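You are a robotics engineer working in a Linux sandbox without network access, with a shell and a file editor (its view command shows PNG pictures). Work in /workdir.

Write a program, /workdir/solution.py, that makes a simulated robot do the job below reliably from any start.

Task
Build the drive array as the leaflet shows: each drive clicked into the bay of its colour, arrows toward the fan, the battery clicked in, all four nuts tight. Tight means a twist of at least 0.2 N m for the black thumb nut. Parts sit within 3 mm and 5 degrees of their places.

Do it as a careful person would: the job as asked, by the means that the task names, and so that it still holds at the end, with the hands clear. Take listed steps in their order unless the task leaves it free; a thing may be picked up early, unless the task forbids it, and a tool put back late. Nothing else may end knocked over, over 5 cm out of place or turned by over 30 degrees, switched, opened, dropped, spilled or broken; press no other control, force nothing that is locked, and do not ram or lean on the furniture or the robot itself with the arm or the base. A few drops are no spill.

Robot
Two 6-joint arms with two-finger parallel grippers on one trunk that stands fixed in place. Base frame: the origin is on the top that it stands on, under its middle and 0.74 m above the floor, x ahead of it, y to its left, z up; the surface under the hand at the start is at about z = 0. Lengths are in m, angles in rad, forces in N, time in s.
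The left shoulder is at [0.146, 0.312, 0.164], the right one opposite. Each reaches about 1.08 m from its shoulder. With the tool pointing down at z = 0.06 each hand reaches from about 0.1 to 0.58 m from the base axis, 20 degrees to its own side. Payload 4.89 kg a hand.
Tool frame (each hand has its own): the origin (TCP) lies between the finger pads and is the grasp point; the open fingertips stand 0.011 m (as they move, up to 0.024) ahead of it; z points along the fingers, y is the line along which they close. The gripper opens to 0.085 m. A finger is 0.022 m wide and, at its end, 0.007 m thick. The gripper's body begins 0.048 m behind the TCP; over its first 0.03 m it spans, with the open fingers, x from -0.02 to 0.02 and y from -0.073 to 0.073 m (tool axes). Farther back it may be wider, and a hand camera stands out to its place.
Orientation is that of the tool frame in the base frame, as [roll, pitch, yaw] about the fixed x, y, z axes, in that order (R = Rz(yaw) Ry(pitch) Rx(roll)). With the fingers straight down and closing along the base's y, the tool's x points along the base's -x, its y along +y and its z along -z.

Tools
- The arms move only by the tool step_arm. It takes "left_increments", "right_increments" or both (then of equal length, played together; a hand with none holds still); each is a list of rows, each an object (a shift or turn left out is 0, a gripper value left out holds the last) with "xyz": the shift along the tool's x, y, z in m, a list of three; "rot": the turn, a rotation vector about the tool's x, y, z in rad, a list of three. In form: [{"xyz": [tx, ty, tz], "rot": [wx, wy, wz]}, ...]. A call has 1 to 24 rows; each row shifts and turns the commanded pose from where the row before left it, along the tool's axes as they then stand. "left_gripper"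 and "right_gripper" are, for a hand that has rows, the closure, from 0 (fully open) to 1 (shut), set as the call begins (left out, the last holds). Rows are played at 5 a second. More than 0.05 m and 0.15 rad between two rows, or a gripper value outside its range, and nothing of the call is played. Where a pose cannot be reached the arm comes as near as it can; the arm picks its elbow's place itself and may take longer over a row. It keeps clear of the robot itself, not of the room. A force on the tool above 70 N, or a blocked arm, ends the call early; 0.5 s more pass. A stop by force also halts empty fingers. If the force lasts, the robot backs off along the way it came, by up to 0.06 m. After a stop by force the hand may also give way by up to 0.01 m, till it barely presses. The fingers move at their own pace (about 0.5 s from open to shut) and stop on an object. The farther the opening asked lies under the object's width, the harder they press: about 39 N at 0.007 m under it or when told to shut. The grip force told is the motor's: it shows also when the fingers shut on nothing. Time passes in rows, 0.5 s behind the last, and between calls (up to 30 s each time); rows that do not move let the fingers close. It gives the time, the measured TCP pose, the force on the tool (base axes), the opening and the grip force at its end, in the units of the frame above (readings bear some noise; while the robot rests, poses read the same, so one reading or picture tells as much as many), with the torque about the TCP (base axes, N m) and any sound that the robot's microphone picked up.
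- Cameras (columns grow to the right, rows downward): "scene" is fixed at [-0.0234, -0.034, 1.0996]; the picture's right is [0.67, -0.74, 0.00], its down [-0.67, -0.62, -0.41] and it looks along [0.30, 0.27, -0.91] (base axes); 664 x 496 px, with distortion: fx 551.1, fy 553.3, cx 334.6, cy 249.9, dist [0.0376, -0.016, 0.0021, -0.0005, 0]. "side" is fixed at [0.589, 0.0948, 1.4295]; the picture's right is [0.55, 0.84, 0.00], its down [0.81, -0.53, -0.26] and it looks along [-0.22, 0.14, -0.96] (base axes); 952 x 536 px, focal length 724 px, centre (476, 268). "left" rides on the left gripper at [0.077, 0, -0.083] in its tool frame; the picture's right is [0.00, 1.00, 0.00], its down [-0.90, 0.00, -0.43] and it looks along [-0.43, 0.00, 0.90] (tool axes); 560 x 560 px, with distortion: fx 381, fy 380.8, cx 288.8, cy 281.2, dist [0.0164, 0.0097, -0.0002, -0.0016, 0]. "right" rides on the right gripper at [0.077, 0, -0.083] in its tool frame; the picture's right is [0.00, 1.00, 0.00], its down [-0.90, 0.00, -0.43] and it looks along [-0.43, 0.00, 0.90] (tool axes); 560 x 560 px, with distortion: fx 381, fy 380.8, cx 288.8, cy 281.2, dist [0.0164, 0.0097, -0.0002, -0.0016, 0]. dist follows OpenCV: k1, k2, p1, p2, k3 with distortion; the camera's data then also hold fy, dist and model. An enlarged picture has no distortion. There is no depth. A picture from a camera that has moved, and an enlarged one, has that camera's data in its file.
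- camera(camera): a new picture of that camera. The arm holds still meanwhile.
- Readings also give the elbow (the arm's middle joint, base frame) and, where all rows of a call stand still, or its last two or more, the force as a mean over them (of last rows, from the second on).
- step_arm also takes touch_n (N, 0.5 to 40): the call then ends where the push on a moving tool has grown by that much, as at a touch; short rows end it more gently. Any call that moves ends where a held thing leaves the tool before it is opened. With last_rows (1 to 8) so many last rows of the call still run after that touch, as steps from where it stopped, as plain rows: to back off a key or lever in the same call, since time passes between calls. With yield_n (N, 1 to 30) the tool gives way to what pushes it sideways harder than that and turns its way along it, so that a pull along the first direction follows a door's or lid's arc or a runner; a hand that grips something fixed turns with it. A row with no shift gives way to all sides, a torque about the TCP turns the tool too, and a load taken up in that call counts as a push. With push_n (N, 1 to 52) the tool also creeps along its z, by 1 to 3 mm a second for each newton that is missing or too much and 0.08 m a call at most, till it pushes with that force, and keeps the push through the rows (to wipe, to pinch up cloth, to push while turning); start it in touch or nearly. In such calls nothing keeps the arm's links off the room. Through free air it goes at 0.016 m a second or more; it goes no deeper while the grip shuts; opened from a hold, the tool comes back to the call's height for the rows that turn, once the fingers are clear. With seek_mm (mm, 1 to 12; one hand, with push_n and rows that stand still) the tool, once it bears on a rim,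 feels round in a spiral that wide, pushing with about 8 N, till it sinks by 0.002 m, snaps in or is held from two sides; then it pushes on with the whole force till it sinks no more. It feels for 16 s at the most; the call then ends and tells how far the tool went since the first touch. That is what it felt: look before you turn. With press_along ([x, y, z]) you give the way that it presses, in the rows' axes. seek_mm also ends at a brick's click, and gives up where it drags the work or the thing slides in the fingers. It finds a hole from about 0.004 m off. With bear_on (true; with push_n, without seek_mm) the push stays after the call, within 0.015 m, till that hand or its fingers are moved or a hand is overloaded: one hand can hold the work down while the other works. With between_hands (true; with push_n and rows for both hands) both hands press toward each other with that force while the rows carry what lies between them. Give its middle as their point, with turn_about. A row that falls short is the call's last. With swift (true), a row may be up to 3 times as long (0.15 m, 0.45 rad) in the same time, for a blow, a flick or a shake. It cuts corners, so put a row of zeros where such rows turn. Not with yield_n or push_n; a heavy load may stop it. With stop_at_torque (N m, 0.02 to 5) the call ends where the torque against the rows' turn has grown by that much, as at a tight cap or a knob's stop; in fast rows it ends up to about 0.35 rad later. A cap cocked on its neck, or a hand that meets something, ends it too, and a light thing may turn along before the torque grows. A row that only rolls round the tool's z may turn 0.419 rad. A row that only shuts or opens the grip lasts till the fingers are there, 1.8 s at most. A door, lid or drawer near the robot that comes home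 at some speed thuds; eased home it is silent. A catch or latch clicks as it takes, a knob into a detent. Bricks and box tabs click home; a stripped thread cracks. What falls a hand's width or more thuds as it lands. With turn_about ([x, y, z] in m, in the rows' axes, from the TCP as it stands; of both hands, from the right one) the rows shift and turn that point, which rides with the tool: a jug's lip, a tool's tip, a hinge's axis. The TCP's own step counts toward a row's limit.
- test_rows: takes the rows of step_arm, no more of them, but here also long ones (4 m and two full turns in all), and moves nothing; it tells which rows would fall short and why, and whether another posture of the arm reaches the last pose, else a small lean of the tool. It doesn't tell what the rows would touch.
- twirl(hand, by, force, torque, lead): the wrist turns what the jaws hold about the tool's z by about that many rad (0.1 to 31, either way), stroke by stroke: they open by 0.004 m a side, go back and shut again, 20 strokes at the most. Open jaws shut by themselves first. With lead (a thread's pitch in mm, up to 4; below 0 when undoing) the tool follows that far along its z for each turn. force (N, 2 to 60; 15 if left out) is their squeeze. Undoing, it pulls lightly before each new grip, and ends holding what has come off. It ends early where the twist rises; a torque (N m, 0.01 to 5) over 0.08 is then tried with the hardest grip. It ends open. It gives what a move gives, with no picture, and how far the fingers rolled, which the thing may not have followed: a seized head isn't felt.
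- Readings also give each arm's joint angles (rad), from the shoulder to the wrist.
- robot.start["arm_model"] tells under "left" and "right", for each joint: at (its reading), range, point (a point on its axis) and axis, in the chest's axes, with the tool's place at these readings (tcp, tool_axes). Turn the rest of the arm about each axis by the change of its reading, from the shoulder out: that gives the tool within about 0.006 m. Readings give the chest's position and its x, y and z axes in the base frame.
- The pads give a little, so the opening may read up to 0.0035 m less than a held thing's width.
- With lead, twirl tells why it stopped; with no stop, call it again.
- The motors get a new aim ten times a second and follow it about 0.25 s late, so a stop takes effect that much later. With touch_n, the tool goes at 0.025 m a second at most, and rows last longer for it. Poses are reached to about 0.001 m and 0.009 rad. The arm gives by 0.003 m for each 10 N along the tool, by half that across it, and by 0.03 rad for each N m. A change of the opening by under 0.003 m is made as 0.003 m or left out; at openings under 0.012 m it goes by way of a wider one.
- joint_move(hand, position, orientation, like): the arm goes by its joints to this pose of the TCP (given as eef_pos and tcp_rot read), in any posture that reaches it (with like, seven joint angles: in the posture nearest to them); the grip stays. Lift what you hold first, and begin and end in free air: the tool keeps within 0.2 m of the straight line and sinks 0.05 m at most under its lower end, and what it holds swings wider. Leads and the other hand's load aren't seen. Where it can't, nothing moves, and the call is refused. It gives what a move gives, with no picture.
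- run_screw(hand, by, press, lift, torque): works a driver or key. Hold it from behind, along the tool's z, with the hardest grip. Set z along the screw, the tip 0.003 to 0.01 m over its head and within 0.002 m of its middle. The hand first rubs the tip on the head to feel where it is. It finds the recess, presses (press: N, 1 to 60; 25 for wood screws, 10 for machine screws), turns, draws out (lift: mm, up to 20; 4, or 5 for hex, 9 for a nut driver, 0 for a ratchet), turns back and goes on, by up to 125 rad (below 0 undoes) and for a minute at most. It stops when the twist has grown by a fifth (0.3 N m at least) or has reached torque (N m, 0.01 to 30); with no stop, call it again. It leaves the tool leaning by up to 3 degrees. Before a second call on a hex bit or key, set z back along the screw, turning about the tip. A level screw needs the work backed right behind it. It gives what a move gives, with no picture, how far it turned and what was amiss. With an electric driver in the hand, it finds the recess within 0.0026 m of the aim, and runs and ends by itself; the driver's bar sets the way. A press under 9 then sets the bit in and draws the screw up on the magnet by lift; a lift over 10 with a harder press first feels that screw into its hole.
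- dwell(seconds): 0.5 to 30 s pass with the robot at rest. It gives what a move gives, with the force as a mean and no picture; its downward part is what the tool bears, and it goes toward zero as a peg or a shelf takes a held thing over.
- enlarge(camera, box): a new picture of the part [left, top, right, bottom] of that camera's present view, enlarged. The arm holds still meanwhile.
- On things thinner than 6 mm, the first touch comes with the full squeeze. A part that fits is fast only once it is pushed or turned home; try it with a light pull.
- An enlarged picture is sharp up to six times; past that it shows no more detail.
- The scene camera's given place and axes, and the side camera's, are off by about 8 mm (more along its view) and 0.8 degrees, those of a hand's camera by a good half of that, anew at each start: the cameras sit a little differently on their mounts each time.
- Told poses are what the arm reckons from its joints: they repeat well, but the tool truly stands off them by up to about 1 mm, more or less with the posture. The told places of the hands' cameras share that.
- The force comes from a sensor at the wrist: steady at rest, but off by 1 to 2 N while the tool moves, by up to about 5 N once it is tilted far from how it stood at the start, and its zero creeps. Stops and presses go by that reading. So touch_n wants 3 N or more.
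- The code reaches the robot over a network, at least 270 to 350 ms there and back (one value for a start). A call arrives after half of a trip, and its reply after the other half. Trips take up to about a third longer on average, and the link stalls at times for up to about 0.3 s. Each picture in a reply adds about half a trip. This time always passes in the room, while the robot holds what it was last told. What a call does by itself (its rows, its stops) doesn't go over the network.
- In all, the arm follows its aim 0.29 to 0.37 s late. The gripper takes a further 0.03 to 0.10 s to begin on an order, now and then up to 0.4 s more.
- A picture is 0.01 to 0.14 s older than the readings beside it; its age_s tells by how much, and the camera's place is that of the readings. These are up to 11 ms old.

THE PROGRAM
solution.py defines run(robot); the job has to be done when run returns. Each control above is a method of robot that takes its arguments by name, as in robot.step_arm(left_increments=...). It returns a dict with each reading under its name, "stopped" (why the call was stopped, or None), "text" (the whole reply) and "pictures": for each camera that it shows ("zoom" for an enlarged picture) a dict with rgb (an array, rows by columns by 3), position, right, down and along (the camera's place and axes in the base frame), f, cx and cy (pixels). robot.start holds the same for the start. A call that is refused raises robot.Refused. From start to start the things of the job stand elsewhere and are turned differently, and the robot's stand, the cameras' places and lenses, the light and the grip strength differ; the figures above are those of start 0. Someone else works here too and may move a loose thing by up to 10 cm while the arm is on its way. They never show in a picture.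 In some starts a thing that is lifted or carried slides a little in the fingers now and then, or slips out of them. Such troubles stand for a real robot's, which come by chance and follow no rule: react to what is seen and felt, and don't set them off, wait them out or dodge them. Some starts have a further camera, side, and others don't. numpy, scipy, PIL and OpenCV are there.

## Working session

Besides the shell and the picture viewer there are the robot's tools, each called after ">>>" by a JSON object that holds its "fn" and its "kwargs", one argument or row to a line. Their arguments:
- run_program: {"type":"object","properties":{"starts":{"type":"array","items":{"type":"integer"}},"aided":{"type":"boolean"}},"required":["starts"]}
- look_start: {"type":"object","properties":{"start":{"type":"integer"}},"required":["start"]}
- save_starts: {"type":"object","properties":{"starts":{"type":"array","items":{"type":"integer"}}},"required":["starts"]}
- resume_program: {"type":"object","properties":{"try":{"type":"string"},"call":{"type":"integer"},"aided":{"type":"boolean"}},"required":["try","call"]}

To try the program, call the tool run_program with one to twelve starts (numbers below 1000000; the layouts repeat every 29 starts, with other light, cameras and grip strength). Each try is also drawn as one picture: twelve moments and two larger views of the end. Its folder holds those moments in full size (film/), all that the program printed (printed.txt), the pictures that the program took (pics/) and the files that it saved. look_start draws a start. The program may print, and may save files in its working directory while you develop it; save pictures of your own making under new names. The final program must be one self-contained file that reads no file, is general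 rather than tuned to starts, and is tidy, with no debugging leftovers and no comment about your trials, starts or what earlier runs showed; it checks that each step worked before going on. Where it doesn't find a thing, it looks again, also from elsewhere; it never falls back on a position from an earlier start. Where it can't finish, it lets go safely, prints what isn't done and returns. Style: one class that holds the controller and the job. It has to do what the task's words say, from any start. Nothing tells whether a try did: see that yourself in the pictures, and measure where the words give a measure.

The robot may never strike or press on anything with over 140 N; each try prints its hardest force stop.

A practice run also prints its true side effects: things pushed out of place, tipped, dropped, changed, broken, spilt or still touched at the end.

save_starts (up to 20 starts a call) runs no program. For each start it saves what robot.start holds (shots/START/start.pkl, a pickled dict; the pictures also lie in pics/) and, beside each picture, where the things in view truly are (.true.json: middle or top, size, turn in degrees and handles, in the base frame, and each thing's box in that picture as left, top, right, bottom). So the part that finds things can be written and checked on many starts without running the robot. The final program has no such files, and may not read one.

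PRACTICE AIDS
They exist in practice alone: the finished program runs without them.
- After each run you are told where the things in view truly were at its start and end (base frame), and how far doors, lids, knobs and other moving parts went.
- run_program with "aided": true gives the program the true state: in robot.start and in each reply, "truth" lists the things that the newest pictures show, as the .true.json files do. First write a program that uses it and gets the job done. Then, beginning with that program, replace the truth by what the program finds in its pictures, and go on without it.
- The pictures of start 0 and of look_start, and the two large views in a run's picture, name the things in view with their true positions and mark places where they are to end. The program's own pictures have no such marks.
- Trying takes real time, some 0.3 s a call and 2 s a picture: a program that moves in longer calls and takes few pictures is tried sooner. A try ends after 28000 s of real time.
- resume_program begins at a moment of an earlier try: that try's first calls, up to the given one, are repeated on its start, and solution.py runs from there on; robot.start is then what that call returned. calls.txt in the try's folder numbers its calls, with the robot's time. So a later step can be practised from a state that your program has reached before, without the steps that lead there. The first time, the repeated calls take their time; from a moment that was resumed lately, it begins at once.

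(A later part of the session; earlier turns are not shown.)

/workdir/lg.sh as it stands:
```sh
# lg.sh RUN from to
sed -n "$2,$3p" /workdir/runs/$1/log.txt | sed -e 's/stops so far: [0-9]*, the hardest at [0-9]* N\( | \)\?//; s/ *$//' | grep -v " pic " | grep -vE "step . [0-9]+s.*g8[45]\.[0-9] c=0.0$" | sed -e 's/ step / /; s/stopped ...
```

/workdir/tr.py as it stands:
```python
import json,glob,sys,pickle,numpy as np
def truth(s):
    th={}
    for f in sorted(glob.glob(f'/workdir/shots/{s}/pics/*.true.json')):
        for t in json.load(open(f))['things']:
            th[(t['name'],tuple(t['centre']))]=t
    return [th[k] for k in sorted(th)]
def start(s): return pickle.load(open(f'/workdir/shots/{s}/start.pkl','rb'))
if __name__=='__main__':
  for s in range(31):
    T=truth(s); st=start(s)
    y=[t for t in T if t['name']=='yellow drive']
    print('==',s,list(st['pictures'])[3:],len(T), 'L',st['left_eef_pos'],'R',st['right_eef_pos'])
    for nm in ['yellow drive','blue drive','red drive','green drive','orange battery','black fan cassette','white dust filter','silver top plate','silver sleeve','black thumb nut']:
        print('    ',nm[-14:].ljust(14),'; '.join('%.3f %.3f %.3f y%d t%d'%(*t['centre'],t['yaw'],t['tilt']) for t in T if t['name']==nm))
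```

```bash
cd /workdir && for s in 29 30 31 32 33 34 35 38 42 44 49 51; do echo "== $s  snaps: $(grep -c 'snap' runs/013_start$s/log.txt)"; grep "torque=0.22" runs/013_start$s/log.txt | sed -e 's/.*torque=0.22//' -e 's/stops so far.*//' | cut -c1-170; tail -1 runs/013_start$s/log.txt; done
```

```text
== 29  snaps: 5
 fingers rolled: 0.0 | strokes: 2 | stopped: the twist at the wrist rose to the torque asked for
 fingers rolled: 0.244 | strokes: 2 | stopped: the twist at the wrist rose to the torque asked for
 fingers rolled: 0.157 | strokes: 2 | stopped: the twist at the wrist rose to the torque asked for
 fingers rolled: 0.105 | strokes: 2 | stopped: the twist at the wrist rose to the torque asked for
cpu 106.794803184 clock 1912.8
== 30  snaps: 5
 fingers rolled: 0.0 | strokes: 2 | stopped: the twist at the wrist rose to the torque asked for
 fingers rolled: 0.14 | strokes: 2 | stopped: the twist at the wrist rose to the torque asked for
 fingers rolled: 0.14 | strokes: 2 | stopped: the twist at the wrist rose to the torque asked for
 fingers rolled: 0.297 | strokes: 2 | stopped: the twist at the wrist rose to the torque asked for
cpu 69.894935836 clock 1651.5
== 31  snaps: 5
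 fingers rolled: 0.017 | strokes: 2 | stopped: the twist at the wrist rose to the torque asked for
 fingers rolled: 0.349 | strokes: 2 | stopped: the twist at the wrist rose to the torque asked for
 fingers rolled: 0.349 | strokes: 2 | stopped: the twist at the wrist rose to the torque asked for
 fingers rolled: 0.0 | strokes: 2 | stopped: the twist at the wrist rose to the torque asked for
cpu 81.187409503 clock 1674.2
== 32  snaps: 5
 fingers rolled: 0.332 | strokes: 2 | stopped: the twist at the wrist rose to the torque asked for
 fingers rolled: 0.0 | strokes: 2 | stopped: the twist at the wrist rose to the torque asked for
 fingers rolled: 0.0 | strokes: 2 | stopped: the twist at the wrist rose to the torque asked for
 fingers rolled: 0.157 | strokes: 2 | stopped: the twist at the wrist rose to the torque asked for
cpu 84.69832414 clock 1606.3
== 33  snaps: 5
 fingers rolled: 0.017 | strokes: 2 | stopped: the twist at the wrist rose to the torque asked for
 fingers rolled: 0.157 | strokes: 2 | stopped: the twist at the wrist rose to the torque asked for
 fingers rolled: 0.349 | strokes: 2 | stopped: the twist at the wrist rose to the torque asked for
 fingers rolled: 0.157 | strokes: 2 | stopped: the twist at the wrist rose to the torque asked for
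cpu 92.848754359 clock 1708.0
== 34  snaps: 5
 fingers rolled: 0.0 | strokes: 2 | stopped: the twist at the wrist rose to the torque asked for
 fingers rolled: 0.349 | strokes: 2 | stopped: the twist at the wrist rose to the torque asked for
 fingers rolled: 0.332 | strokes: 2 | stopped: the twist at the wrist rose to the torque asked for
 fingers rolled: 0.0 | strokes: 2 | stopped: the twist at the wrist rose to the torque asked for
cpu 67.481471993 clock 1675.4
== 35  snaps: 5
 fingers rolled: 0.122 | strokes: 2 | stopped: the twist at the wrist rose to the torque asked for
 fingers rolled: 0.14 | strokes: 2 | stopped: the twist at the wrist rose to the torque asked for
 fingers rolled: 0.14 | strokes: 2 | stopped: the twist at the wrist rose to the torque asked for
 fingers rolled: 0.0 | strokes: 2 | stopped: the twist at the wrist rose to the torque asked for
cpu 94.554596051 clock 1869.8
== 38  snaps: 5
 fingers rolled: 0.279 | strokes: 2 | stopped: the twist at the wrist rose to the torque asked for
 fingers rolled: 0.0 | strokes: 2 | stopped: the twist at the wrist rose to the torque asked for
 fingers rolled: 0.14 | strokes: 2 | stopped: the twist at the wrist rose to the torque asked for
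 fingers rolled: 0.0 | strokes: 2 | stopped: the twist at the wrist rose to the torque asked for
cpu 116.23668745 clock 1792.0
== 42  snaps: 5
 fingers rolled: 0.0 | strokes: 2 | stopped: the twist at the wrist rose to the torque asked for
 fingers rolled: 0.0 | strokes: 2 | stopped: the twist at the wrist rose to the torque asked for
 fingers rolled: 0.0 | strokes: 2 | stopped: the twist at the wrist rose to the torque asked for
 fingers rolled: 0.0 | strokes: 2 | stopped: the twist at the wrist rose to the torque asked for
cpu 96.001578918 clock 1779.9
== 44  snaps: 5
 fingers rolled: 0.0 | strokes: 2 | stopped: the twist at the wrist rose to the torque asked for
 fingers rolled: 0.14 | strokes: 2 | stopped: the twist at the wrist rose to the torque asked for
 fingers rolled: 0.157 | strokes: 2 | stopped: the twist at the wrist rose to the torque asked for
 fingers rolled: 0.0 | strokes: 2 | stopped: the twist at the wrist rose to the torque asked for
cpu 130.090028354 clock 1925.3
== 49  snaps: 5
 fingers rolled: 0.0 | strokes: 2 | stopped: the twist at the wrist rose to the torque asked for
 fingers rolled: 0.0 | strokes: 2 | stopped: the twist at the wrist rose to the torque asked for
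 fingers rolled: 0.0 | strokes: 2 | stopped: the twist at the wrist rose to the torque asked for
 fingers rolled: 0.0 | strokes: 2 | stopped: the twist at the wrist rose to the torque asked for
cpu 120.915564781 clock 2115.3
== 51  snaps: 5
 fingers rolled: 0.0 | strokes: 2 | stopped: the twist at the wrist rose to the torque asked for
 fingers rolled: 0.017 | strokes: 2 | stopped: the twist at the wrist rose to the torque asked for
 fingers rolled: 0.017 | strokes: 2 | stopped: the twist at the wrist rose to the torque asked for
 fingers rolled: 0.105 | strokes: 2 | stopped: the twist at the wrist rose to the torque asked for
cpu 75.563013923 clock 1621.4
```

```bash
cd /workdir && grep -n "=====\|PRINT\|OFFSET\|fit offset" runs/013_start49/log.txt | sed -n '1,200p' | awk '/plate/{f=1} f' | cut -c1-170 | head -60
```

```text
399:===== install plate [427.4 239.1 12.3] y-0.0 t0.2
433:  fit offset plate plate 0.73 [276.2 239.8 135.2] y-0.1 t0.9 from first start [-0.8 0.7 2.7]
434:OFFSET [-0.8 0.7 2.7] y-0.0 t0.9
435:PRINT plate: it does not sit in its place
436:===== recover plate [276.2 239.8 135.2] y-0.1 t0.9
438:===== inspect plate [276.2 239.8 135.2] y-0.1 t0.9
446:===== install plate [276.2 239.9 135.3] y-0.1 t0.9
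467:  fit offset plate plate 0.72 [276.0 239.4 135.2] y-0.1 t0.9 from first start [-1.0 0.3 2.7]
468:OFFSET [-1.0 0.3 2.7] y0.0 t0.9
469:PRINT plate: it does not sit in its place
470:===== recover plate [276.0 239.4 135.2] y-0.1 t0.9
472:===== inspect plate [276.0 239.4 135.2] y-0.1 t0.9
480:===== install plate [276.0 239.5 135.5] y-0.1 t0.9
500:  fit offset plate plate 0.73 [275.9 238.9 135.3] y-0.1 t0.9 from first start [-1.1 -0.2 2.8]
501:OFFSET [-1.1 -0.2 2.8] y0.0 t0.9
502:PRINT plate: it does not sit in its place
503:===== recover plate [275.9 238.9 135.3] y-0.1 t0.9
505:===== inspect plate [275.9 238.9 135.3] y-0.1 t0.9
513:===== install plate [276.0 239.1 135.5] y-0.1 t0.9
534:  fit offset plate plate 0.74 [275.8 238.7 135.2] y-0.1 t0.9 from first start [-1.2 -0.4 2.7]
535:OFFSET [-1.2 -0.4 2.7] y-0.0 t0.9
536:PRINT plate: it does not sit in its place
537:===== recover plate [275.8 238.7 135.2] y-0.1 t0.9
539:===== inspect plate [275.8 238.7 135.2] y-0.1 t0.9
547:===== install plate [276.0 238.7 135.3] y-0.1 t0.9
567:  fit offset plate plate 0.73 [275.8 238.8 135.4] y-0.1 t0.9 from first start [-1.3 -0.4 2.9]
568:OFFSET [-1.3 -0.4 2.9] y-0.0 t0.9
569:PRINT plate: it does not sit in its place
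570:===== recover plate [275.8 238.8 135.4] y-0.1 t0.9
572:===== inspect plate [275.8 238.8 135.4] y-0.1 t0.9
580:===== install plate [275.8 238.7 135.4] y-0.1 t0.9
601:  fit offset plate plate 0.72 [276.0 238.5 133.4] y-0.2 t0.2 from first start [-1.1 -0.7 0.9]
602:OFFSET [-1.1 -0.7 0.9] y-0.0 t0.2
603:===== inspect nut [310.6 -118.9 8.0] y0.0 t0.0
612:===== install nut [310.4 -118.7 7.9] y25.3 t0.2
614:===== turn_up nut [310.4 -118.7 7.9] y25.3 t0.2
632:===== inspect nut [427.2 161.7 17.9] y89.8 t0.5
641:===== install nut [426.3 162.2 16.6] y-1.0 t0.0
665:  fit offset nut nut 0.88 [326.8 117.3 146.6] y52.8 t0.2 from first start [0.7 0.0 4.6]
666:OFFSET [0.5 -0.5 4.6] y7.9 t0.2
673:  fit offset nut nut 0.89 [326.8 117.4 144.3] y53.3 t0.1 from first start [0.8 0.2 2.3]
674:OFFSET [0.7 -0.4 2.3] y8.4 t0.1
679:  fit offset nut nut 0.87 [326.0 117.0 143.7] y45.9 t0.1 from first start [-0.1 -0.3 1.7]
680:OFFSET [-0.3 -0.1 1.7] y1.0 t0.1
682:===== inspect nut [223.6 -69.4 17.0] y0.0 t0.0
691:===== install nut [223.0 -68.6 16.6] y-126.4 t0.1
713:  fit offset nut nut 0.89 [327.2 361.5 146.7] y42.7 t0.1 from first start [0.3 0.4 4.7]
714:OFFSET [0.5 0.1 4.7] y-2.2 t0.1
719:  fit offset nut nut 0.88 [327.4 361.3 144.1] y42.5 t0.1 from first start [0.5 0.2 2.1]
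720:OFFSET [0.5 -0.2 2.1] y-2.4 t0.1
727:  fit offset nut nut 0.84 [326.7 360.7 143.7] y45.0 t0.2 from first start [-0.2 -0.4 1.7]
728:OFFSET [-0.4 -0.1 1.7] y0.1 t0.2
730:===== inspect nut [39.1 86.6 8.0] y0.0 t0.0
742:===== install nut [39.7 87.2 7.9] y10.2 t0.2
752:PRINT nut: the fingers met something on their way down
753:===== recover nut [39.5 86.8 8.4] y99.8 t0.1
755:===== inspect nut [39.5 86.8 8.4] y99.8 t0.1
765:===== inspect nut [234.1 -150.4 8.0] y0.0 t0.0
774:===== install nut [233.9 -152.9 11.6] y138.2 t41.5
776:===== turn_up nut [233.9 -152.9 11.6] y138.2 t41.5
```

```bash
cd /workdir && bash lg.sh 013_start49 399 470 230; echo ...; bash lg.sh 013_start49 580 602 230
```

```text
===== install plate [427.4 239.1 12.3] y-0.0 t0.2
WAY right cost 0.05 gap 28 grip [-0.0 -0.0 42.9] y90.0 t0.0 take [427.3 239.3 55.2] y90.0 t0.2 put [276.9 238.8 175.4] y89.8 t0.0
  fit track_chassis chassis 0.83 [277.0 239.2 45.5] y-0.1 t0.1 d [0.2 0.4 0.5]
347 R 628s [426.2 237.9 244.7] [0.1 0.0 -90.0] F [-0.2 0.3 -0.5] g27.6 c=0.67
  fit take plate plate 0.75 [427.4 238.6 11.1] y-0.1 t0.3 d [-0.0 -0.5 -1.1]
349 R 632s [427.9 238.4 89.2] [0.3 1.2 -89.9] F [0.1 0.6 -0.6] g27.6
350 R 633s [426.3 239.1 89.0] [0.3 0.1 -89.9] F [-0.2 -0.1 -0.0] g27.6
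351 R 635s [427.6 237.3 89.1] [-0.4 0.4 -89.9] F [-0.7 0.1 -0.1] g27.6
352 R 637s [428.2 237.7 54.4] [-0.4 0.3 -89.9] F [0.0 0.3 -0.1] g27.6 touch_n=5
353 R 639s [428.2 237.7 54.6] [-0.3 0.5 -89.9] F [-0.3 0.4 0.5] g15.9 c=1.0
354 R 642s [427.9 238.0 88.5] [-0.3 0.5 -89.9] F [0.1 0.4 -4.6] g15.9 touch_n=15
356 R 645s [276.5 238.6 210.6] [0.2 0.1 -90.0] F [-0.8 -0.1 -4.8] g15.9
  fit measure plate 0.80 [275.9 239.4 167.4] y0.1 t0.4 d [0.3 0.2 -2.2]
INHAND [-0.7 -0.3 43.2] y-90.1 t179.6 moved [-0.7 -0.3 0.2]
GOAL [277.0 239.2 132.5] y-0.1 t0.0
358 R 647s [277.1 238.0 196.4] [0.1 1.2 -90.0] F [0.2 0.2 -4.4] g15.9
359 R 649s [277.2 238.0 196.1] [-0.3 0.9 -90.0] F [-0.1 -0.5 -4.3] g15.9
360 R 650s [276.2 237.6 197.1] [-0.5 0.2 -90.0] F [-0.4 -0.1 -3.9] g15.9
361 R 653s [277.0 238.0 182.3] [-0.5 0.2 -90.1] F [0.3 0.5 -3.8] g15.9 touch_n=4
362 R 655s [276.8 237.8 178.5] [-0.2 1.2 -90.1] F [-1.2 -3.2 5.6] g15.9 touch_n=12
363 R 660s [276.7 238.0 178.5] [-0.2 0.4 -90.1] F [0.4 -0.6 0.4] g15.9 push_n=5
364 R 662s [276.8 238.0 178.5] [-0.2 0.4 -90.1] F [0.0 -0.3 -0.9] g15.9
365 R 665s [276.7 237.9 178.4] [-0.2 0.5 -90.1] F [0.3 0.2 -0.5] g23.1 c=0.73
366 R 666s [276.7 238.2 237.4] [-0.2 0.0 -90.1] F [-0.0 -0.1 -0.2] g23.1
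  fit offset plate plate 0.73 [276.2 239.8 135.2] y-0.1 t0.9 d [-0.8 0.7 2.7]
OFFSET [-0.8 0.7 2.7] y-0.0 t0.9
PRINT plate: it does not sit in its place
===== recover plate [276.2 239.8 135.2] y-0.1 t0.9
376 R 682s [246.9 250.4 405.7] [0.2 2.9 160.0] F [-0.1 0.4 -0.5] g85.2
===== inspect plate [276.2 239.8 135.2] y-0.1 t0.9
INSPECT True [276.2 239.9 135.3] y-0.1 t0.9
===== install plate [276.2 239.9 135.3] y-0.1 t0.9
WAY right cost 0.04 gap 28 grip [-0.0 -0.0 42.9] y90.0 t0.0 take [276.0 239.2 178.3] y89.9 t0.9 put [277.0 239.2 175.4] y89.9 t0.0
389 R 700s [274.6 239.5 366.5] [-0.3 0.9 -90.1] F [0.0 0.3 -0.7] g27.6 c=0.67
  fit take plate plate 0.72 [276.1 239.7 134.8] y-0.2 t1.4 d [-0.1 -0.3 -0.5]
391 R 704s [275.4 237.7 212.8] [0.7 1.3 -90.0] F [-0.4 0.2 -0.3] g27.6
392 R 705s [275.8 239.2 213.2] [0.7 1.3 -90.0] F [0.1 -0.1 0.3] g27.6
393 R 707s [275.4 237.9 213.0] [0.4 1.8 -90.0] F [-0.5 0.4 -0.3] g27.6
394 R 709s [275.6 237.7 178.3] [0.4 1.7 -90.0] F [-0.3 0.6 -0.2] g27.6 touch_n=5
395 R 712s [276.5 237.5 178.8] [0.5 1.7 -90.1] F [1.8 1.5 0.5] g15.9 c=1.0
396 R 714s [276.5 237.3 178.8] [0.5 1.9 -90.1] F [1.4 0.4 9.2] g15.9 touch_n=12
397 R 719s [276.5 237.5 178.7] [0.4 2.1 -90.0] F [1.7 0.4 4.7] g15.9 push_n=5
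398 R 720s [276.5 237.2 178.7] [0.4 2.1 -90.0] F [2.0 1.0 4.5] g15.9
399 R 723s [276.5 237.2 178.7] [0.4 2.1 -90.1] F [-0.1 0.0 -0.6] g23.1 c=0.73
400 R 724s [276.2 237.7 236.2] [0.3 1.6 -90.0] F [-0.6 0.0 -0.0] g23.1
  fit offset plate plate 0.72 [276.0 239.4 135.2] y-0.1 t0.9 d [-1.0 0.3 2.7]
OFFSET [-1.0 0.3 2.7] y0.0 t0.9
PRINT plate: it does not sit in its place
===== recover plate [276.0 239.4 135.2] y-0.1 t0.9
...
===== install plate [275.8 238.7 135.4] y-0.1 t0.9
WAY right cost 0.04 gap 28 grip [-0.0 -0.0 42.9] y90.0 t0.0 take [275.7 238.1 178.3] y89.9 t0.9 put [277.0 239.2 175.4] y89.9 t0.0
523 R 927s [273.8 237.5 366.1] [0.1 1.0 -90.1] F [-0.4 -0.1 -0.3] g27.9 c=0.67
  fit take plate plate 0.76 [275.9 238.5 134.5] y-0.1 t1.4 d [0.1 -0.2 -0.8]
525 R 931s [276.3 237.1 212.4] [0.2 1.6 -90.1] F [-0.5 0.4 -0.6] g27.9
526 R 932s [274.6 237.5 212.5] [0.7 1.8 -90.1] F [-0.6 0.6 -0.7] g27.9
527 R 934s [275.7 238.0 212.5] [0.2 1.6 -90.1] F [-0.5 0.3 -0.2] g27.9
528 R 936s [276.0 237.8 177.0] [0.2 1.6 -90.1] F [-0.3 0.0 0.5] g27.9 touch_n=5
529 R 938s [276.6 237.8 176.4] [0.3 1.3 -90.1] F [1.2 0.4 -0.2] g15.9 c=1.0
530 R 940s [276.4 238.2 175.2] [0.2 1.1 -90.1] F [-0.0 0.3 3.8] g15.9 touch_n=12
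531 R 946s [276.4 238.3 175.2] [0.2 1.3 -90.1] F [0.7 -0.1 4.6] g15.9 push_n=5
532 R 947s [276.4 238.3 175.2] [0.2 1.3 -90.1] F [0.1 -1.5 3.8] g15.9
533 R 949s [276.4 238.3 175.2] [0.2 1.3 -90.1] F [0.0 -0.5 -0.6] g23.1 c=0.73
534 R 951s [276.2 238.1 233.7] [0.2 1.3 -90.1] F [-0.6 0.2 0.4] g23.1
  fit offset plate plate 0.72 [276.0 238.5 133.4] y-0.2 t0.2 d [-1.1 -0.7 0.9]
OFFSET [-1.1 -0.7 0.9] y-0.0 t0.2
```

```bash
cd /workdir && ls runs/013_start49 runs/013_start49/pics | head -30; grep -n " pic " runs/013_start49/log.txt | sed -n '1,400p' | grep plate | head -20; cat ps.py
```

```text
runs/013_start49:
calls.txt
film
film.png
index.pkl
log.txt
pics
printed.txt
solution.py

runs/013_start49/pics:
000_left.json
000_left.png
000_right.json
000_right.png
000_scene.json
000_scene.png
000_side.json
000_side.png
011_zoom.json
011_zoom.png
014_zoom.json
014_zoom.png
018_zoom.json
018_zoom.png
022_zoom.json
022_zoom.png
025_zoom.json
025_zoom.png
029_zoom.json
405:348 pic take plate [114, 0, 469, 355]
414:357 pic enter plate/measure [0, 0, 560, 560]
428:369 pic push_home plate/offset plate [72, 0, 489, 417]
430:372 pic push_home plate/offset plate [70, 0, 455, 384]
432:375 pic push_home plate/offset plate [75, 0, 495, 420]
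440:379 pic inspect plate [38, 0, 530, 492]
442:382 pic inspect plate [47, 0, 455, 408]
444:385 pic inspect plate [26, 0, 516, 490]
449:390 pic take plate [111, 0, 464, 352]
462:403 pic push_home plate/offset plate [66, 0, 486, 419]
464:406 pic push_home plate/offset plate [67, 0, 457, 389]
466:409 pic push_home plate/offset plate [78, 0, 499, 421]
474:413 pic inspect plate [36, 0, 531, 494]
476:416 pic inspect plate [45, 0, 458, 412]
478:419 pic inspect plate [26, 0, 520, 493]
483:424 pic take plate [111, 0, 467, 355]
495:436 pic push_home plate/offset plate [68, 0, 487, 419]
497:439 pic push_home plate/offset plate [69, 0, 456, 387]
499:442 pic push_home plate/offset plate [75, 0, 496, 421]
507:446 pic inspect plate [33, 0, 528, 495]
# ps.py RUN n n n ... -> v/ps.png : the pictures taken at these call numbers
import sys,pickle,glob,cv2,numpy as np
run=sys.argv[1]; I=pickle.load(open(f'/workdir/runs/{run}/index.pkl','rb'))
F=[f for f in sorted(glob.glob(f'/workdir/runs/{run}/pics/*.png'),key=lambda f:int(f.split('/')[-1].split('_')[0])) if '/000_' not in f]
M={i['n']:f for i,f in zip(I,F)}; ims=[]; S=int(sys.argv[2][1:]) if sys.argv[2][0]=='s' else 420
for n in [a for a in sys.argv[2:] if a[0]!='s']:
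    im=cv2.imread(M[int(n)]); im=(255*(im/255.)**0.7).astype(np.uint8); im=cv2.resize(im,(S,S),interpolation=cv2.INTER_AREA); cv2.putText(im,n,(4,18),0,.6,(0,255,255),2); ims.append(im)
k=min(len(ims),max(1,1300//S)); ims+=[ims[0]*0]*(-len(ims)%k)
cv2.imwrite('/workdir/v/ps.png',np.vstack([np.hstack(ims[i:i+k]) for i in range(0,len(ims),k)])); print(len(I),len(F),cv2.imread(F[0]).shape)
```

```bash
cd /workdir && for s in 29 30 31 32 33 34 35 38 42 44 51; do echo "== $s"; a=$(grep -n "===== install plate" runs/013_start$s/log.txt | head -1 | cut -d: -f1); b=$(grep -n "===== inspect nut" runs/013_start$s/log.txt | awk -F: -v a=$a '$1>a' | head -1 | cut -d: -f1); bash lg.sh 013_start$s $a $b 130 | grep -E "touch_n=4|touch_n=12|push_n|OFFSET|GOAL|INHAND|PRINT"; done
```

```text
== 29
INHAND [-0.8 0.2 43.4] y89.9 t180.0 moved [-0.8 0.2 0.4]
GOAL [278.3 240.9 132.5] y0.0 t0.0
373 L 683s [277.8 241.4 181.9] [0.1 -0.7 90.0] F [0.6 -3.1 -4.1] g15.9 touch_n=4
374 L 685s [277.8 241.6 174.9] [-0.0 -0.3 89.9] F [-0.4 -0.6 0.3] g15.9 touch_n=12
375 L 690s [277.8 241.5 174.9] [0.1 -0.7 90.0] F [0.1 -1.4 0.8] g15.9 push_n=5
OFFSET [-0.4 1.0 -0.4] y0.0 t0.3
== 30
INHAND [0.7 0.6 42.4] y-90.1 t179.9 moved [0.7 0.6 -0.6]
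GOAL [228.0 91.9 132.5] y0.0 t0.0
349 R 654s [228.0 92.4 180.5] [0.2 0.1 -90.0] F [-0.5 -2.0 -1.4] g16.0 touch_n=4 r10 TOUCH
350 R 656s [228.1 92.2 179.8] [0.1 0.4 -90.0] F [-0.7 0.1 -2.6] g16.0 touch_n=12 r3 TOUCH
351 R 661s [228.4 91.8 175.7] [-0.0 0.4 -90.1] F [0.2 -0.4 0.5] g16.0 push_n=5
OFFSET [0.4 0.5 0.5] y-0.2 t0.2
== 31
INHAND [0.7 0.6 42.9] y-90.0 t179.6 moved [0.7 0.6 -0.0]
GOAL [228.2 89.7 132.5] y0.0 t0.0
345 R 611s [228.8 90.3 181.7] [0.6 0.3 -90.1] F [-0.1 -0.2 -3.1] g16.0 touch_n=4
346 R 613s [228.7 90.6 175.4] [0.4 0.4 -90.1] F [0.1 0.0 2.0] g16.0 touch_n=12
347 R 618s [228.7 90.8 175.5] [0.5 0.1 -90.0] F [-0.4 -1.1 0.8] g16.0 push_n=5
OFFSET [0.7 -0.0 0.3] y0.0 t0.2
== 32
INHAND [0.3 -0.6 43.4] y89.9 t179.4 moved [0.3 -0.6 0.5]
GOAL [277.8 89.5 132.5] y-0.1 t0.0
341 L 580s [278.9 90.1 182.0] [0.1 0.8 90.0] F [-0.2 0.2 -3.0] g16.0 touch_n=4
342 L 582s [278.9 89.8 176.0] [-0.1 0.8 90.0] F [-0.9 0.7 3.3] g16.0 touch_n=12
343 L 587s [278.6 89.5 176.0] [0.0 0.8 90.0] F [0.6 0.9 0.7] g16.0 push_n=5
OFFSET [0.5 -0.5 -0.1] y0.1 t0.3
== 33
INHAND [0.9 0.7 42.7] y-90.0 t179.8 moved [0.9 0.7 -0.3]
GOAL [228.6 90.0 132.5] y-0.1 t0.0
403 R 724s [228.9 90.6 180.9] [0.2 0.3 -90.0] F [-1.2 0.2 -4.4] g16.1 touch_n=4
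404 R 726s [228.8 90.9 175.7] [0.2 0.3 -90.0] F [-0.8 0.2 2.1] g16.1 touch_n=12
405 R 731s [228.6 91.2 175.7] [0.2 0.3 -90.0] F [-0.2 -0.5 1.2] g16.1 push_n=5
OFFSET [0.4 0.5 0.1] y0.1 t0.1
== 34
INHAND [0.6 0.9 43.5] y-90.1 t179.4 moved [0.6 0.9 0.5]
GOAL [277.3 240.9 132.5] y-0.0 t0.0
383 R 669s [278.3 241.1 181.3] [0.4 0.5 -90.0] F [0.3 -0.5 -3.8] g16.0 touch_n=4
384 R 671s [278.5 241.0 177.1] [0.4 0.9 -90.0] F [0.5 -0.9 3.9] g16.0 touch_n=12
385 R 676s [278.3 241.2 177.1] [0.3 0.9 -89.9] F [0.4 -1.1 1.7] g16.0 push_n=5
OFFSET [0.3 0.5 1.0] y0.1 t0.2
== 35
PRINT plate: the fingers met something on their way down
INHAND [-0.8 -1.4 41.6] y-90.0 t179.8 moved [-0.8 -1.4 -1.3]
GOAL [228.1 89.8 132.5] y0.1 t0.0
480 R 852s [226.8 89.1 179.6] [-0.4 -0.1 -89.9] F [0.0 -0.2 -3.0] g16.0 touch_n=4
481 R 854s [226.9 89.3 175.4] [-0.3 0.3 -89.9] F [-0.5 -1.1 3.1] g16.0 touch_n=12
482 R 859s [226.7 89.6 175.5] [-0.2 0.1 -89.8] F [0.1 -1.3 0.9] g16.0 push_n=5
OFFSET [-0.8 0.8 0.5] y-0.1 t0.3
== 38
INHAND [-1.6 0.9 43.0] y-90.2 t179.2 moved [-1.6 0.9 0.1]
GOAL [228.4 90.1 132.5] y0.1 t0.0
376 R 638s [229.9 88.9 189.2] [-0.1 -0.2 -90.4] F [0.1 -0.2 -3.3] g16.1 touch_n=4 r7 TOUCH
INHAND [-1.8 0.7 42.9] y-90.3 t178.7 moved [-1.8 0.7 -0.0]
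GOAL [228.4 90.1 132.5] y0.1 t0.0
383 R 648s [229.0 89.0 184.3] [-0.1 -1.6 -90.1] F [0.1 1.7 -4.1] g16.1 touch_n=4 r8 TOUCH
384 R 650s [229.0 89.5 180.6] [-0.1 -1.5 -90.1] F [-0.8 1.1 9.7] g16.1 touch_n=12 r5 TOUCH
385 R 655s [228.8 89.6 176.5] [-0.0 -1.6 -89.9] F [-0.3 -0.6 1.7] g16.1 push_n=5
OFFSET [0.6 0.1 1.0] y0.0 t0.2
== 42
INHAND [-0.8 -0.2 42.7] y-90.1 t179.8 moved [-0.8 -0.2 -0.3]
GOAL [228.2 89.1 132.5] y-0.1 t0.0
351 R 656s [227.7 88.4 180.6] [0.0 -0.2 -90.2] F [0.2 1.1 -3.8] g16.0 touch_n=4
352 R 658s [227.8 88.5 175.7] [0.0 0.1 -90.2] F [-0.1 0.6 1.4] g16.0 touch_n=12
353 R 664s [227.9 88.7 175.8] [-0.1 0.0 -90.1] F [0.5 -0.1 1.6] g16.0 push_n=5
OFFSET [-0.6 -0.3 0.5] y0.0 t0.1
== 44
INHAND [-0.4 -0.2 42.7] y-90.0 t179.5 moved [-0.4 -0.2 -0.3]
GOAL [229.9 139.0 132.5] y-0.1 t0.0
383 R 695s [229.3 139.0 181.7] [-0.1 0.0 -90.1] F [0.3 0.4 -3.0] g15.9 touch_n=4
384 R 697s [229.5 139.3 179.0] [-0.0 0.7 -90.0] F [-0.6 -3.7 8.5] g15.9 touch_n=12 r5 TOUCH
385 R 702s [229.3 139.8 176.7] [0.1 0.0 -89.9] F [0.4 -0.2 1.3] g15.9 push_n=5
OFFSET [0.5 0.3 1.2] y0.0 t0.4
== 51
INHAND [0.1 0.5 42.6] y90.1 t179.8 moved [0.1 0.5 -0.3]
GOAL [279.1 190.5 132.5] y0.0 t0.0
345 L 600s [277.9 191.0 181.1] [-0.2 0.4 90.2] F [-0.6 0.3 -3.1] g16.0 touch_n=4
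346 L 602s [278.2 190.8 176.9] [-0.2 0.0 90.3] F [-1.8 0.5 8.2] g16.0 touch_n=12 r4 TOUCH
347 L 607s [278.6 190.6 175.0] [-0.2 0.1 90.3] F [-1.3 0.2 1.0] g16.0 push_n=5
OFFSET [-0.6 -0.3 -0.6] y0.1 t0.5
```

```bash
cd /workdir && python ps.py 013_start49 s640 369 372 375 357
```

```text
157 157 (560, 560, 3)
```

View /workdir/v/ps.png

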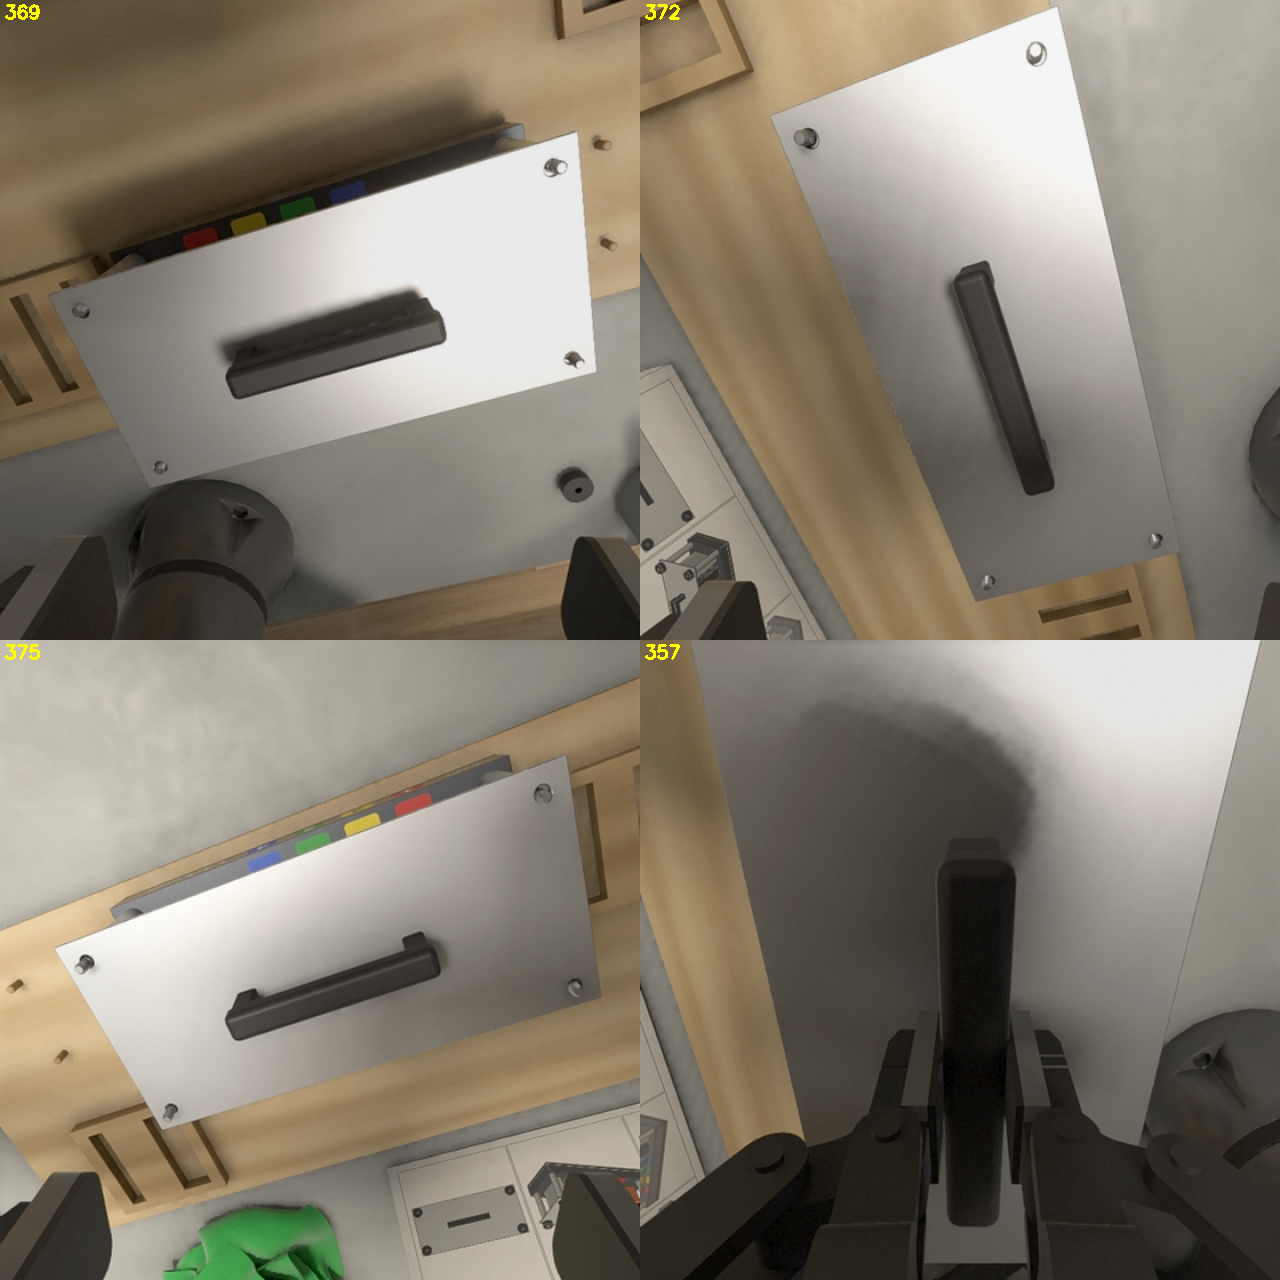

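```bash
cd /workdir && a=$(grep -n "===== install plate" runs/013_start35/log.txt | head -1 | cut -d: -f1); bash lg.sh 013_start35 $a $((a+45)) 200; echo; bash lg.sh 013_start49 730 800 200
```

```text
===== install plate [377.7 90.3 11.7] y0.1 t0.6
WAY right cost 0.06 gap 28 grip [-0.0 -0.0 42.9] y90.0 t0.0 take [378.0 90.0 54.7] y90.1 t0.6 put [228.0 90.0 175.4] y90.2 t0.0
  fit track_chassis chassis 0.81 [228.1 89.8 45.6] y0.2 t0.0 d [0.1 -0.2 0.6]
436 R 782s [378.6 90.4 244.6] [-0.3 0.2 -89.7] F [0.4 -0.3 0.4] g27.9 c=0.67
  fit take plate plate 0.79 [378.2 90.1 10.9] y0.1 t0.5 d [0.4 -0.2 -0.8]
438 R 785s [379.5 89.0 89.2] [-0.3 1.4 -89.7] F [0.1 -0.2 0.3] g27.9
439 R 787s [378.0 89.7 88.8] [-0.7 -0.1 -89.7] F [-0.1 -0.4 0.3] g27.9
440 R 788s [377.9 89.7 88.9] [0.5 0.1 -89.7] F [-0.2 -0.3 0.3] g27.9
441 R 790s [378.4 90.1 73.1] [0.4 0.1 -89.7] F [-0.1 -0.2 2.2] g28.6 touch_n=5 r6 TOUCH
PRINT plate: the fingers met something on their way down
===== recover plate [378.2 90.1 10.9] y0.1 t0.5
442 R 792s [377.9 90.9 113.0] [0.5 0.1 -89.7] F [-0.4 -0.5 0.2] g27.9
===== inspect plate [378.2 90.1 10.9] y0.1 t0.5
INSPECT False [378.2 90.1 10.9] y0.1 t0.5
SIGHT plate 0.84 [361.2 116.4 10.6] y-0.1 t0.2
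===== install plate [361.2 116.4 10.6] y-0.1 t0.2
WAY right cost 0.05 gap 28 grip [-0.0 -0.0 42.9] y90.0 t0.0 take [361.1 116.3 53.6] y89.9 t0.2 put [228.1 89.8 175.4] y90.2 t0.0
  fit track_chassis chassis 0.83 [228.1 89.8 45.6] y0.1 t0.1 d [-0.0 0.0 0.6]
467 R 828s [360.8 116.3 243.7] [0.1 -0.3 -89.8] F [0.1 -0.1 0.6] g27.9 c=0.67
  fit take plate plate 0.81 [361.4 115.6 11.0] y-0.0 t0.6 d [0.3 -0.8 0.4]
469 R 831s [362.6 115.3 88.9] [-0.2 0.0 -90.3] F [-0.2 -0.2 0.5] g27.9
470 R 833s [361.6 114.9 89.1] [-0.1 0.8 -89.8] F [-0.0 -0.2 0.5] g27.9
471 R 835s [361.5 114.7 53.6] [-0.1 0.7 -89.8] F [0.1 -0.5 0.3] g27.9 touch_n=5
472 R 838s [361.2 114.8 53.7] [-0.1 0.7 -89.9] F [-0.3 -0.5 0.8] g16.0 c=1.0
473 R 840s [360.9 114.6 88.6] [-0.1 0.7 -89.8] F [-0.2 -0.5 -3.6] g16.0 touch_n=15
475 R 844s [227.4 89.9 208.8] [0.1 -0.4 -89.9] F [-0.6 -0.3 -3.4] g16.0
  fit measure plate 0.70 [229.0 89.4 167.0] y0.1 t0.6 d [1.4 0.5 -1.4]

===== inspect nut [39.1 86.6 8.0] y0.0 t0.0
653 TEST right hand would fall short: row 6, 7, 8, 9, 10, 11, 12 (row 6: the arm would meet the robot's body; short by 0.002 m and 0.14 rad; another posture of the arm reaches the last pose)
654 TEST right hand would fall short: row 6, 7, 8, 9, 10, 11, 12, 13, 14, 15, 16 (row 6: the arm would meet the robot's body; short by 0.001 m and 0.14 rad; another posture of the arm reaches the last
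655 TEST right hand would fall short: row 7, 8, 9 (row 7: the arm would meet the robot's body; short by 0.002 m and 0.122 rad; another posture of the arm reaches the last pose)
  fit nut 0.86 3 views
INSPECT True [39.7 87.2 7.9] y10.2 t0.2
===== install nut [39.7 87.2 7.9] y10.2 t0.2
662 TEST right hand would fall short: row 15, 16 (row 15: the arm would meet the robot's body; short by 0.001 m and 0.052 rad; no clear posture reaches the last pose from here; it does with the tool t
WAY right cost 0.37 gap 38 grip [-0.0 0.0 19.0] y0.0 t0.0 take [39.6 87.1 26.9] y100.2 t0.2 put [226.9 361.3 161.0] y89.9 t0.0
666 R 1481s [40.6 86.2 76.9] [-0.0 -0.1 -80.1] F [-0.5 -0.5 -0.4] g38.1 c=0.55
  fit take nut nut 0.82 [39.5 86.8 8.4] y99.8 t0.1 d [-0.2 -0.4 0.5]
668 R 1483s [39.2 86.7 63.0] [0.2 -0.6 -80.0] F [-0.4 0.0 -0.5] g38.1
669 R 1485s [39.3 86.6 61.9] [0.5 0.1 -80.1] F [-0.4 -0.2 -0.3] g38.1
670 R 1487s [39.6 87.0 34.1] [0.5 0.1 -80.1] F [-0.1 0.7 -0.2] g38.1 touch_n=5 right hand out of reach, approached as far as the arm can: row 7 (row 7: the arm would meet the robot's body; short by 0.
671 R 1488s [39.6 87.0 34.2] [0.5 0.1 -80.1] F [-0.2 0.7 -0.2] g38.1
PRINT nut: the fingers met something on their way down
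===== recover nut [39.5 86.8 8.4] y99.8 t0.1
672 R 1490s [39.5 86.6 74.0] [0.5 0.1 -80.1] F [-0.8 -0.4 -0.6] g38.1
===== inspect nut [39.5 86.8 8.4] y99.8 t0.1
679 TEST right hand would fall short: row 5, 6, 7, 8, 9, 10, 11, 12 (row 5: the arm would meet the robot's body; short by 0.002 m and 0.14 rad; another posture of the arm reaches the last pose)
  fit nut 0.89 3 views
INSPECT True [39.6 87.2 8.0] y130.2 t0.2
===== inspect nut [234.1 -150.4 8.0] y0.0 t0.0
  fit nut 0.80 3 views
INSPECT True [233.9 -152.9 11.6] y138.2 t41.5
===== install nut [233.9 -152.9 11.6] y138.2 t41.5
WAY None
===== turn_up nut [233.9 -152.9 11.6] y138.2 t41.5
WAY right cost 1.50 gap 38 grip [11.8 -0.0 22.4] y180.0 t30.0 take [234.1 -146.9 36.2] y87.3 t11.5 put [426.9 149.2 41.4] y90.0 t30.0
695 R 1534s [235.5 -146.1 86.4] [0.2 -11.5 -92.0] F [-1.1 0.2 -0.2] g37.5 c=0.55
  fit take nut nut 0.76 [233.7 -153.1 12.7] y-92.2 t41.7 d [-0.2 -0.2 1.1]
697 R 1536s [234.8 -146.8 72.2] [-1.0 -11.6 -92.3] F [-0.8 0.3 0.0] g37.5
698 R 1538s [233.7 -147.2 72.2] [-0.0 -12.1 -92.0] F [-0.8 0.5 -0.0] g37.5
699 R 1539s [233.6 -147.2 72.2] [0.5 -11.9 -92.6] F [-0.8 0.1 -0.2] g37.5
700 R 1542s [233.8 -147.2 37.7] [0.5 -11.9 -92.6] F [-0.9 0.0 -0.1] g37.5 touch_n=5
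701 R 1544s [233.8 -147.2 37.8] [0.5 -11.9 -92.6] F [-0.8 0.2 0.2] g26.7 c=1.0
702 R 1546s [233.3 -147.4 73.1] [0.4 -11.9 -92.6] F [-1.1 -0.1 -0.7] g26.7 touch_n=15
704 R 1550s [426.8 151.2 77.0] [-0.1 30.0 -89.8] F [-0.0 -0.1 -1.1] g26.7
  fit measure nut 0.87 [426.2 163.0 55.2] y-89.7 t0.5 d [0.2 -0.6 -2.3]
INHAND [1.0 -0.2 25.3] y-0.0 t149.4 moved [0.0 -0.2 0.0]
706 R 1553s [426.7 151.0 53.9] [0.0 30.6 -89.7] F [-0.5 0.3 -0.2] g26.7
707 R 1555s [427.1 151.1 39.5] [0.0 30.6 -89.7] F [0.1 -0.4 0.1] g26.7 touch_n=3.5 r7 TOUCH
708 R 1557s [427.1 151.1 39.4] [0.0 30.6 -89.7] F [0.0 -0.4 -0.6] g32.7 c=0.61
709 R 1559s [427.2 151.3 89.1] [0.0 30.6 -89.7] F [-0.3 0.1 -1.0] g32.7
===== inspect nut [427.3 163.1 17.2] y-89.7 t0.1
```

```bash
cd /workdir && tail -30 runs/011_start4/solution.py | cut -c1-260; cat st.py; cat ed.py; cat fk.sh; head -5 runs/013_start49/calls.txt; sed -n 300,320p runs/013_start49/calls.txt | cut -c1-200
```

```text
import numpy as np
def run(robot):
    def show(tag,r):
        print(tag,np.round(np.array(r['right_eef_pos'])*1000,1),np.round(np.degrees(r['right_tcp_rot']),1),np.round(r['right_force'],1),r['stopped'])
    def truth():
        t=robot.camera(camera='scene')['truth']
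        print([(x['name'][-6:],x['centre'],x['yaw'],x['tilt']) for x in t if 'plate' in x['name'] or 'filter' in x['name']])
    print(list(robot.start)[:30]); truth()
    Z=[{},{}]
    a=np.radians(0.5)
    for tag,rows in (('yaw',[{'rot':[0,0,a]},{},{'rot':[0,0,-2*a]},{},{'rot':[0,0,a]}]),('y',[{'xyz':[0,.001,0]},{},{'xyz':[0,-.002,0]},{},{'xyz':[0,.001,0]}]),('x',[{'xyz':[.001,0,0]},{},{'xyz':[-.002,0,0]},{},{'xyz':[.001,0,0]}])):
        show(tag,robot.step_arm(right_increments=rows+Z,push_n=5))
    truth()
# restore a job's state from a run's index; views from its pictures
import sys,time,pickle,glob,json
exec(''.join(open(f'/workdir/src/{f}.py').read() for f in ('a_head','b_vision','b2_shapes','b3_search','c_motion','d_look','e_job')))
from tr import start
np.set_printoptions(precision=1,suppress=True,linewidth=170)
def ftp(T): return str(T[:3,3]*1000)+' y%.1f t%.1f'%(np.degrees(heading(T)),np.degrees(np.arccos(np.clip(T[2,2],-1,1))))
def index(run):
    I=pickle.load(open(f'/workdir/runs/{run}/index.pkl','rb'))
    F=[f for f in sorted(glob.glob(f'/workdir/runs/{run}/pics/*.png'),key=lambda f:int(f.split('/')[-1].split('_')[0])) if '/000_' not in f]
    for i,f in zip(I,F): i['file']=f
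    return I
def job(run,i):
    j=DriveArrayJob(Record(start=start(int(run.split('start')[1])%29))); j.hand=i['hand']; j.chassis,j.bench=i['chassis'],i['bench']; j.unseen=-1
    j.parts=[Record(**{'support':.9 if p['sure'] else .4,**p}) for p in i['parts']]; j.decoys=i.get('decoys',[])
    for h in HANDS: j.aim[h]=skeleton(j.arms[h],j.parked(h))[0][0]
    j.aim[j.hand]=i['tool']
    return j
def view(i):
    p=json.load(open(i['file'][:-3]+'json')); p['rgb']=cv2.imread(i['file'])[...,::-1].copy()
    b=hand_balls(i['gap'])[3:]; v=make_view(p,i['correction'],np.c_[apply(i['tool'],b[:,:3]),b[:,3]]); v.tool=i['tool']; return v
def why(self,hand,T,gap,boxes):
    arm,other=self.arms[hand],HANDS[hand==HANDS[0]]
    q=posture_for(arm,T[None])
    if not np.all((q>arm.low)&(q<arm.high)): k=np.flatnonzero(~((q>arm.low)&(q<arm.high))[0])[0]; return 'lim%d:%.2f'%(k,q[0][k])
    T,capsules=skeleton(arm,q); balls=hand_balls(gap); gripper,radii=apply(T,balls[:,:3]),balls[:,3]
    links,lr=capsule_balls(capsules[1:]); wrist,wr=capsule_balls(capsules[3:])
    body=skeleton(self.arms[other],self.parked(other))[1]+capsules[:2]
    gaps=[box_gaps(gripper,boxes)-radii-np.where(radii>.01,.005,.001),box_gaps(links,boxes)-lr-.005,capsule_gaps(gripper,body)-radii-.012,capsule_gaps(wrist,body)-wr-.012]
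    m=[g.min() for g in gaps]; k=int(np.argmin(m)); n=gaps[k].argmin()
    b=np.argmin([box_gaps((gripper,links)[k][0,n][None],[b])[0] for b in boxes]) if k<2 else 0
    return ['gb','lb','gs','ws'][k]+'%d/%d:%.1f'%(n,b-len(boxes),m[k]*1000)
def sub(f, a, b, n=1):
    f='/workdir/src/'+f+'.py' if '/' not in f else f
    s=open(f).read(); assert s.count(a)==n,(f,a,s.count(a)); open(f,'w').write(s.replace(a,b))
def method(f, name, new):
    import re
    f='/workdir/src/'+f+'.py'; s=open(f).read()
    m=re.search(r'^    def '+name+r'\(.*?(?=^    def |^    # ---|\Z)',s,re.S|re.M); assert m,name
    tail='\n' if m.group(0).endswith('\n\n') else ''
    open(f,'w').write(s[:m.start()]+(new.strip('\n')+'\n'+tail if new else '')+s[m.end():])
cd /workdir; export OMP_NUM_THREADS=1
echo "$@" | tr ' ' '\n' | xargs -P2 -I{} sh -c 'python fake.py {} 2>&1 | tail -12; grep -hE "FEWVIEWS|CALVIEWS|NUTVIEWS|== turn_up" tmp/f{}/log.txt | cut -c1-45 | tr "\n" ";"; echo'
1 1.4 s step_arm
2 2.8 s step_arm
3 4.4 s step_arm
4 5.8 s step_arm
5 6.1 s test_rows
300 531.7 s step_arm
301 533.9 s step_arm
302 536.2 s step_arm
303 536.6 s test_rows
304 539.2 s step_arm
305 539.5 s enlarge
306 541.5 s step_arm
307 544.5 s step_arm
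308 546.0 s step_arm
309 558.9 s step_arm
310 561.1 s step_arm
311 562.5 s step_arm
312 564.4 s step_arm
313 566.1 s step_arm
314 566.5 s enlarge
315 570.2 s test_rows
316 574.0 s step_arm
317 574.4 s test_rows
318 574.6 s test_rows
319 575.0 s test_rows
320 579.5 s step_arm
```

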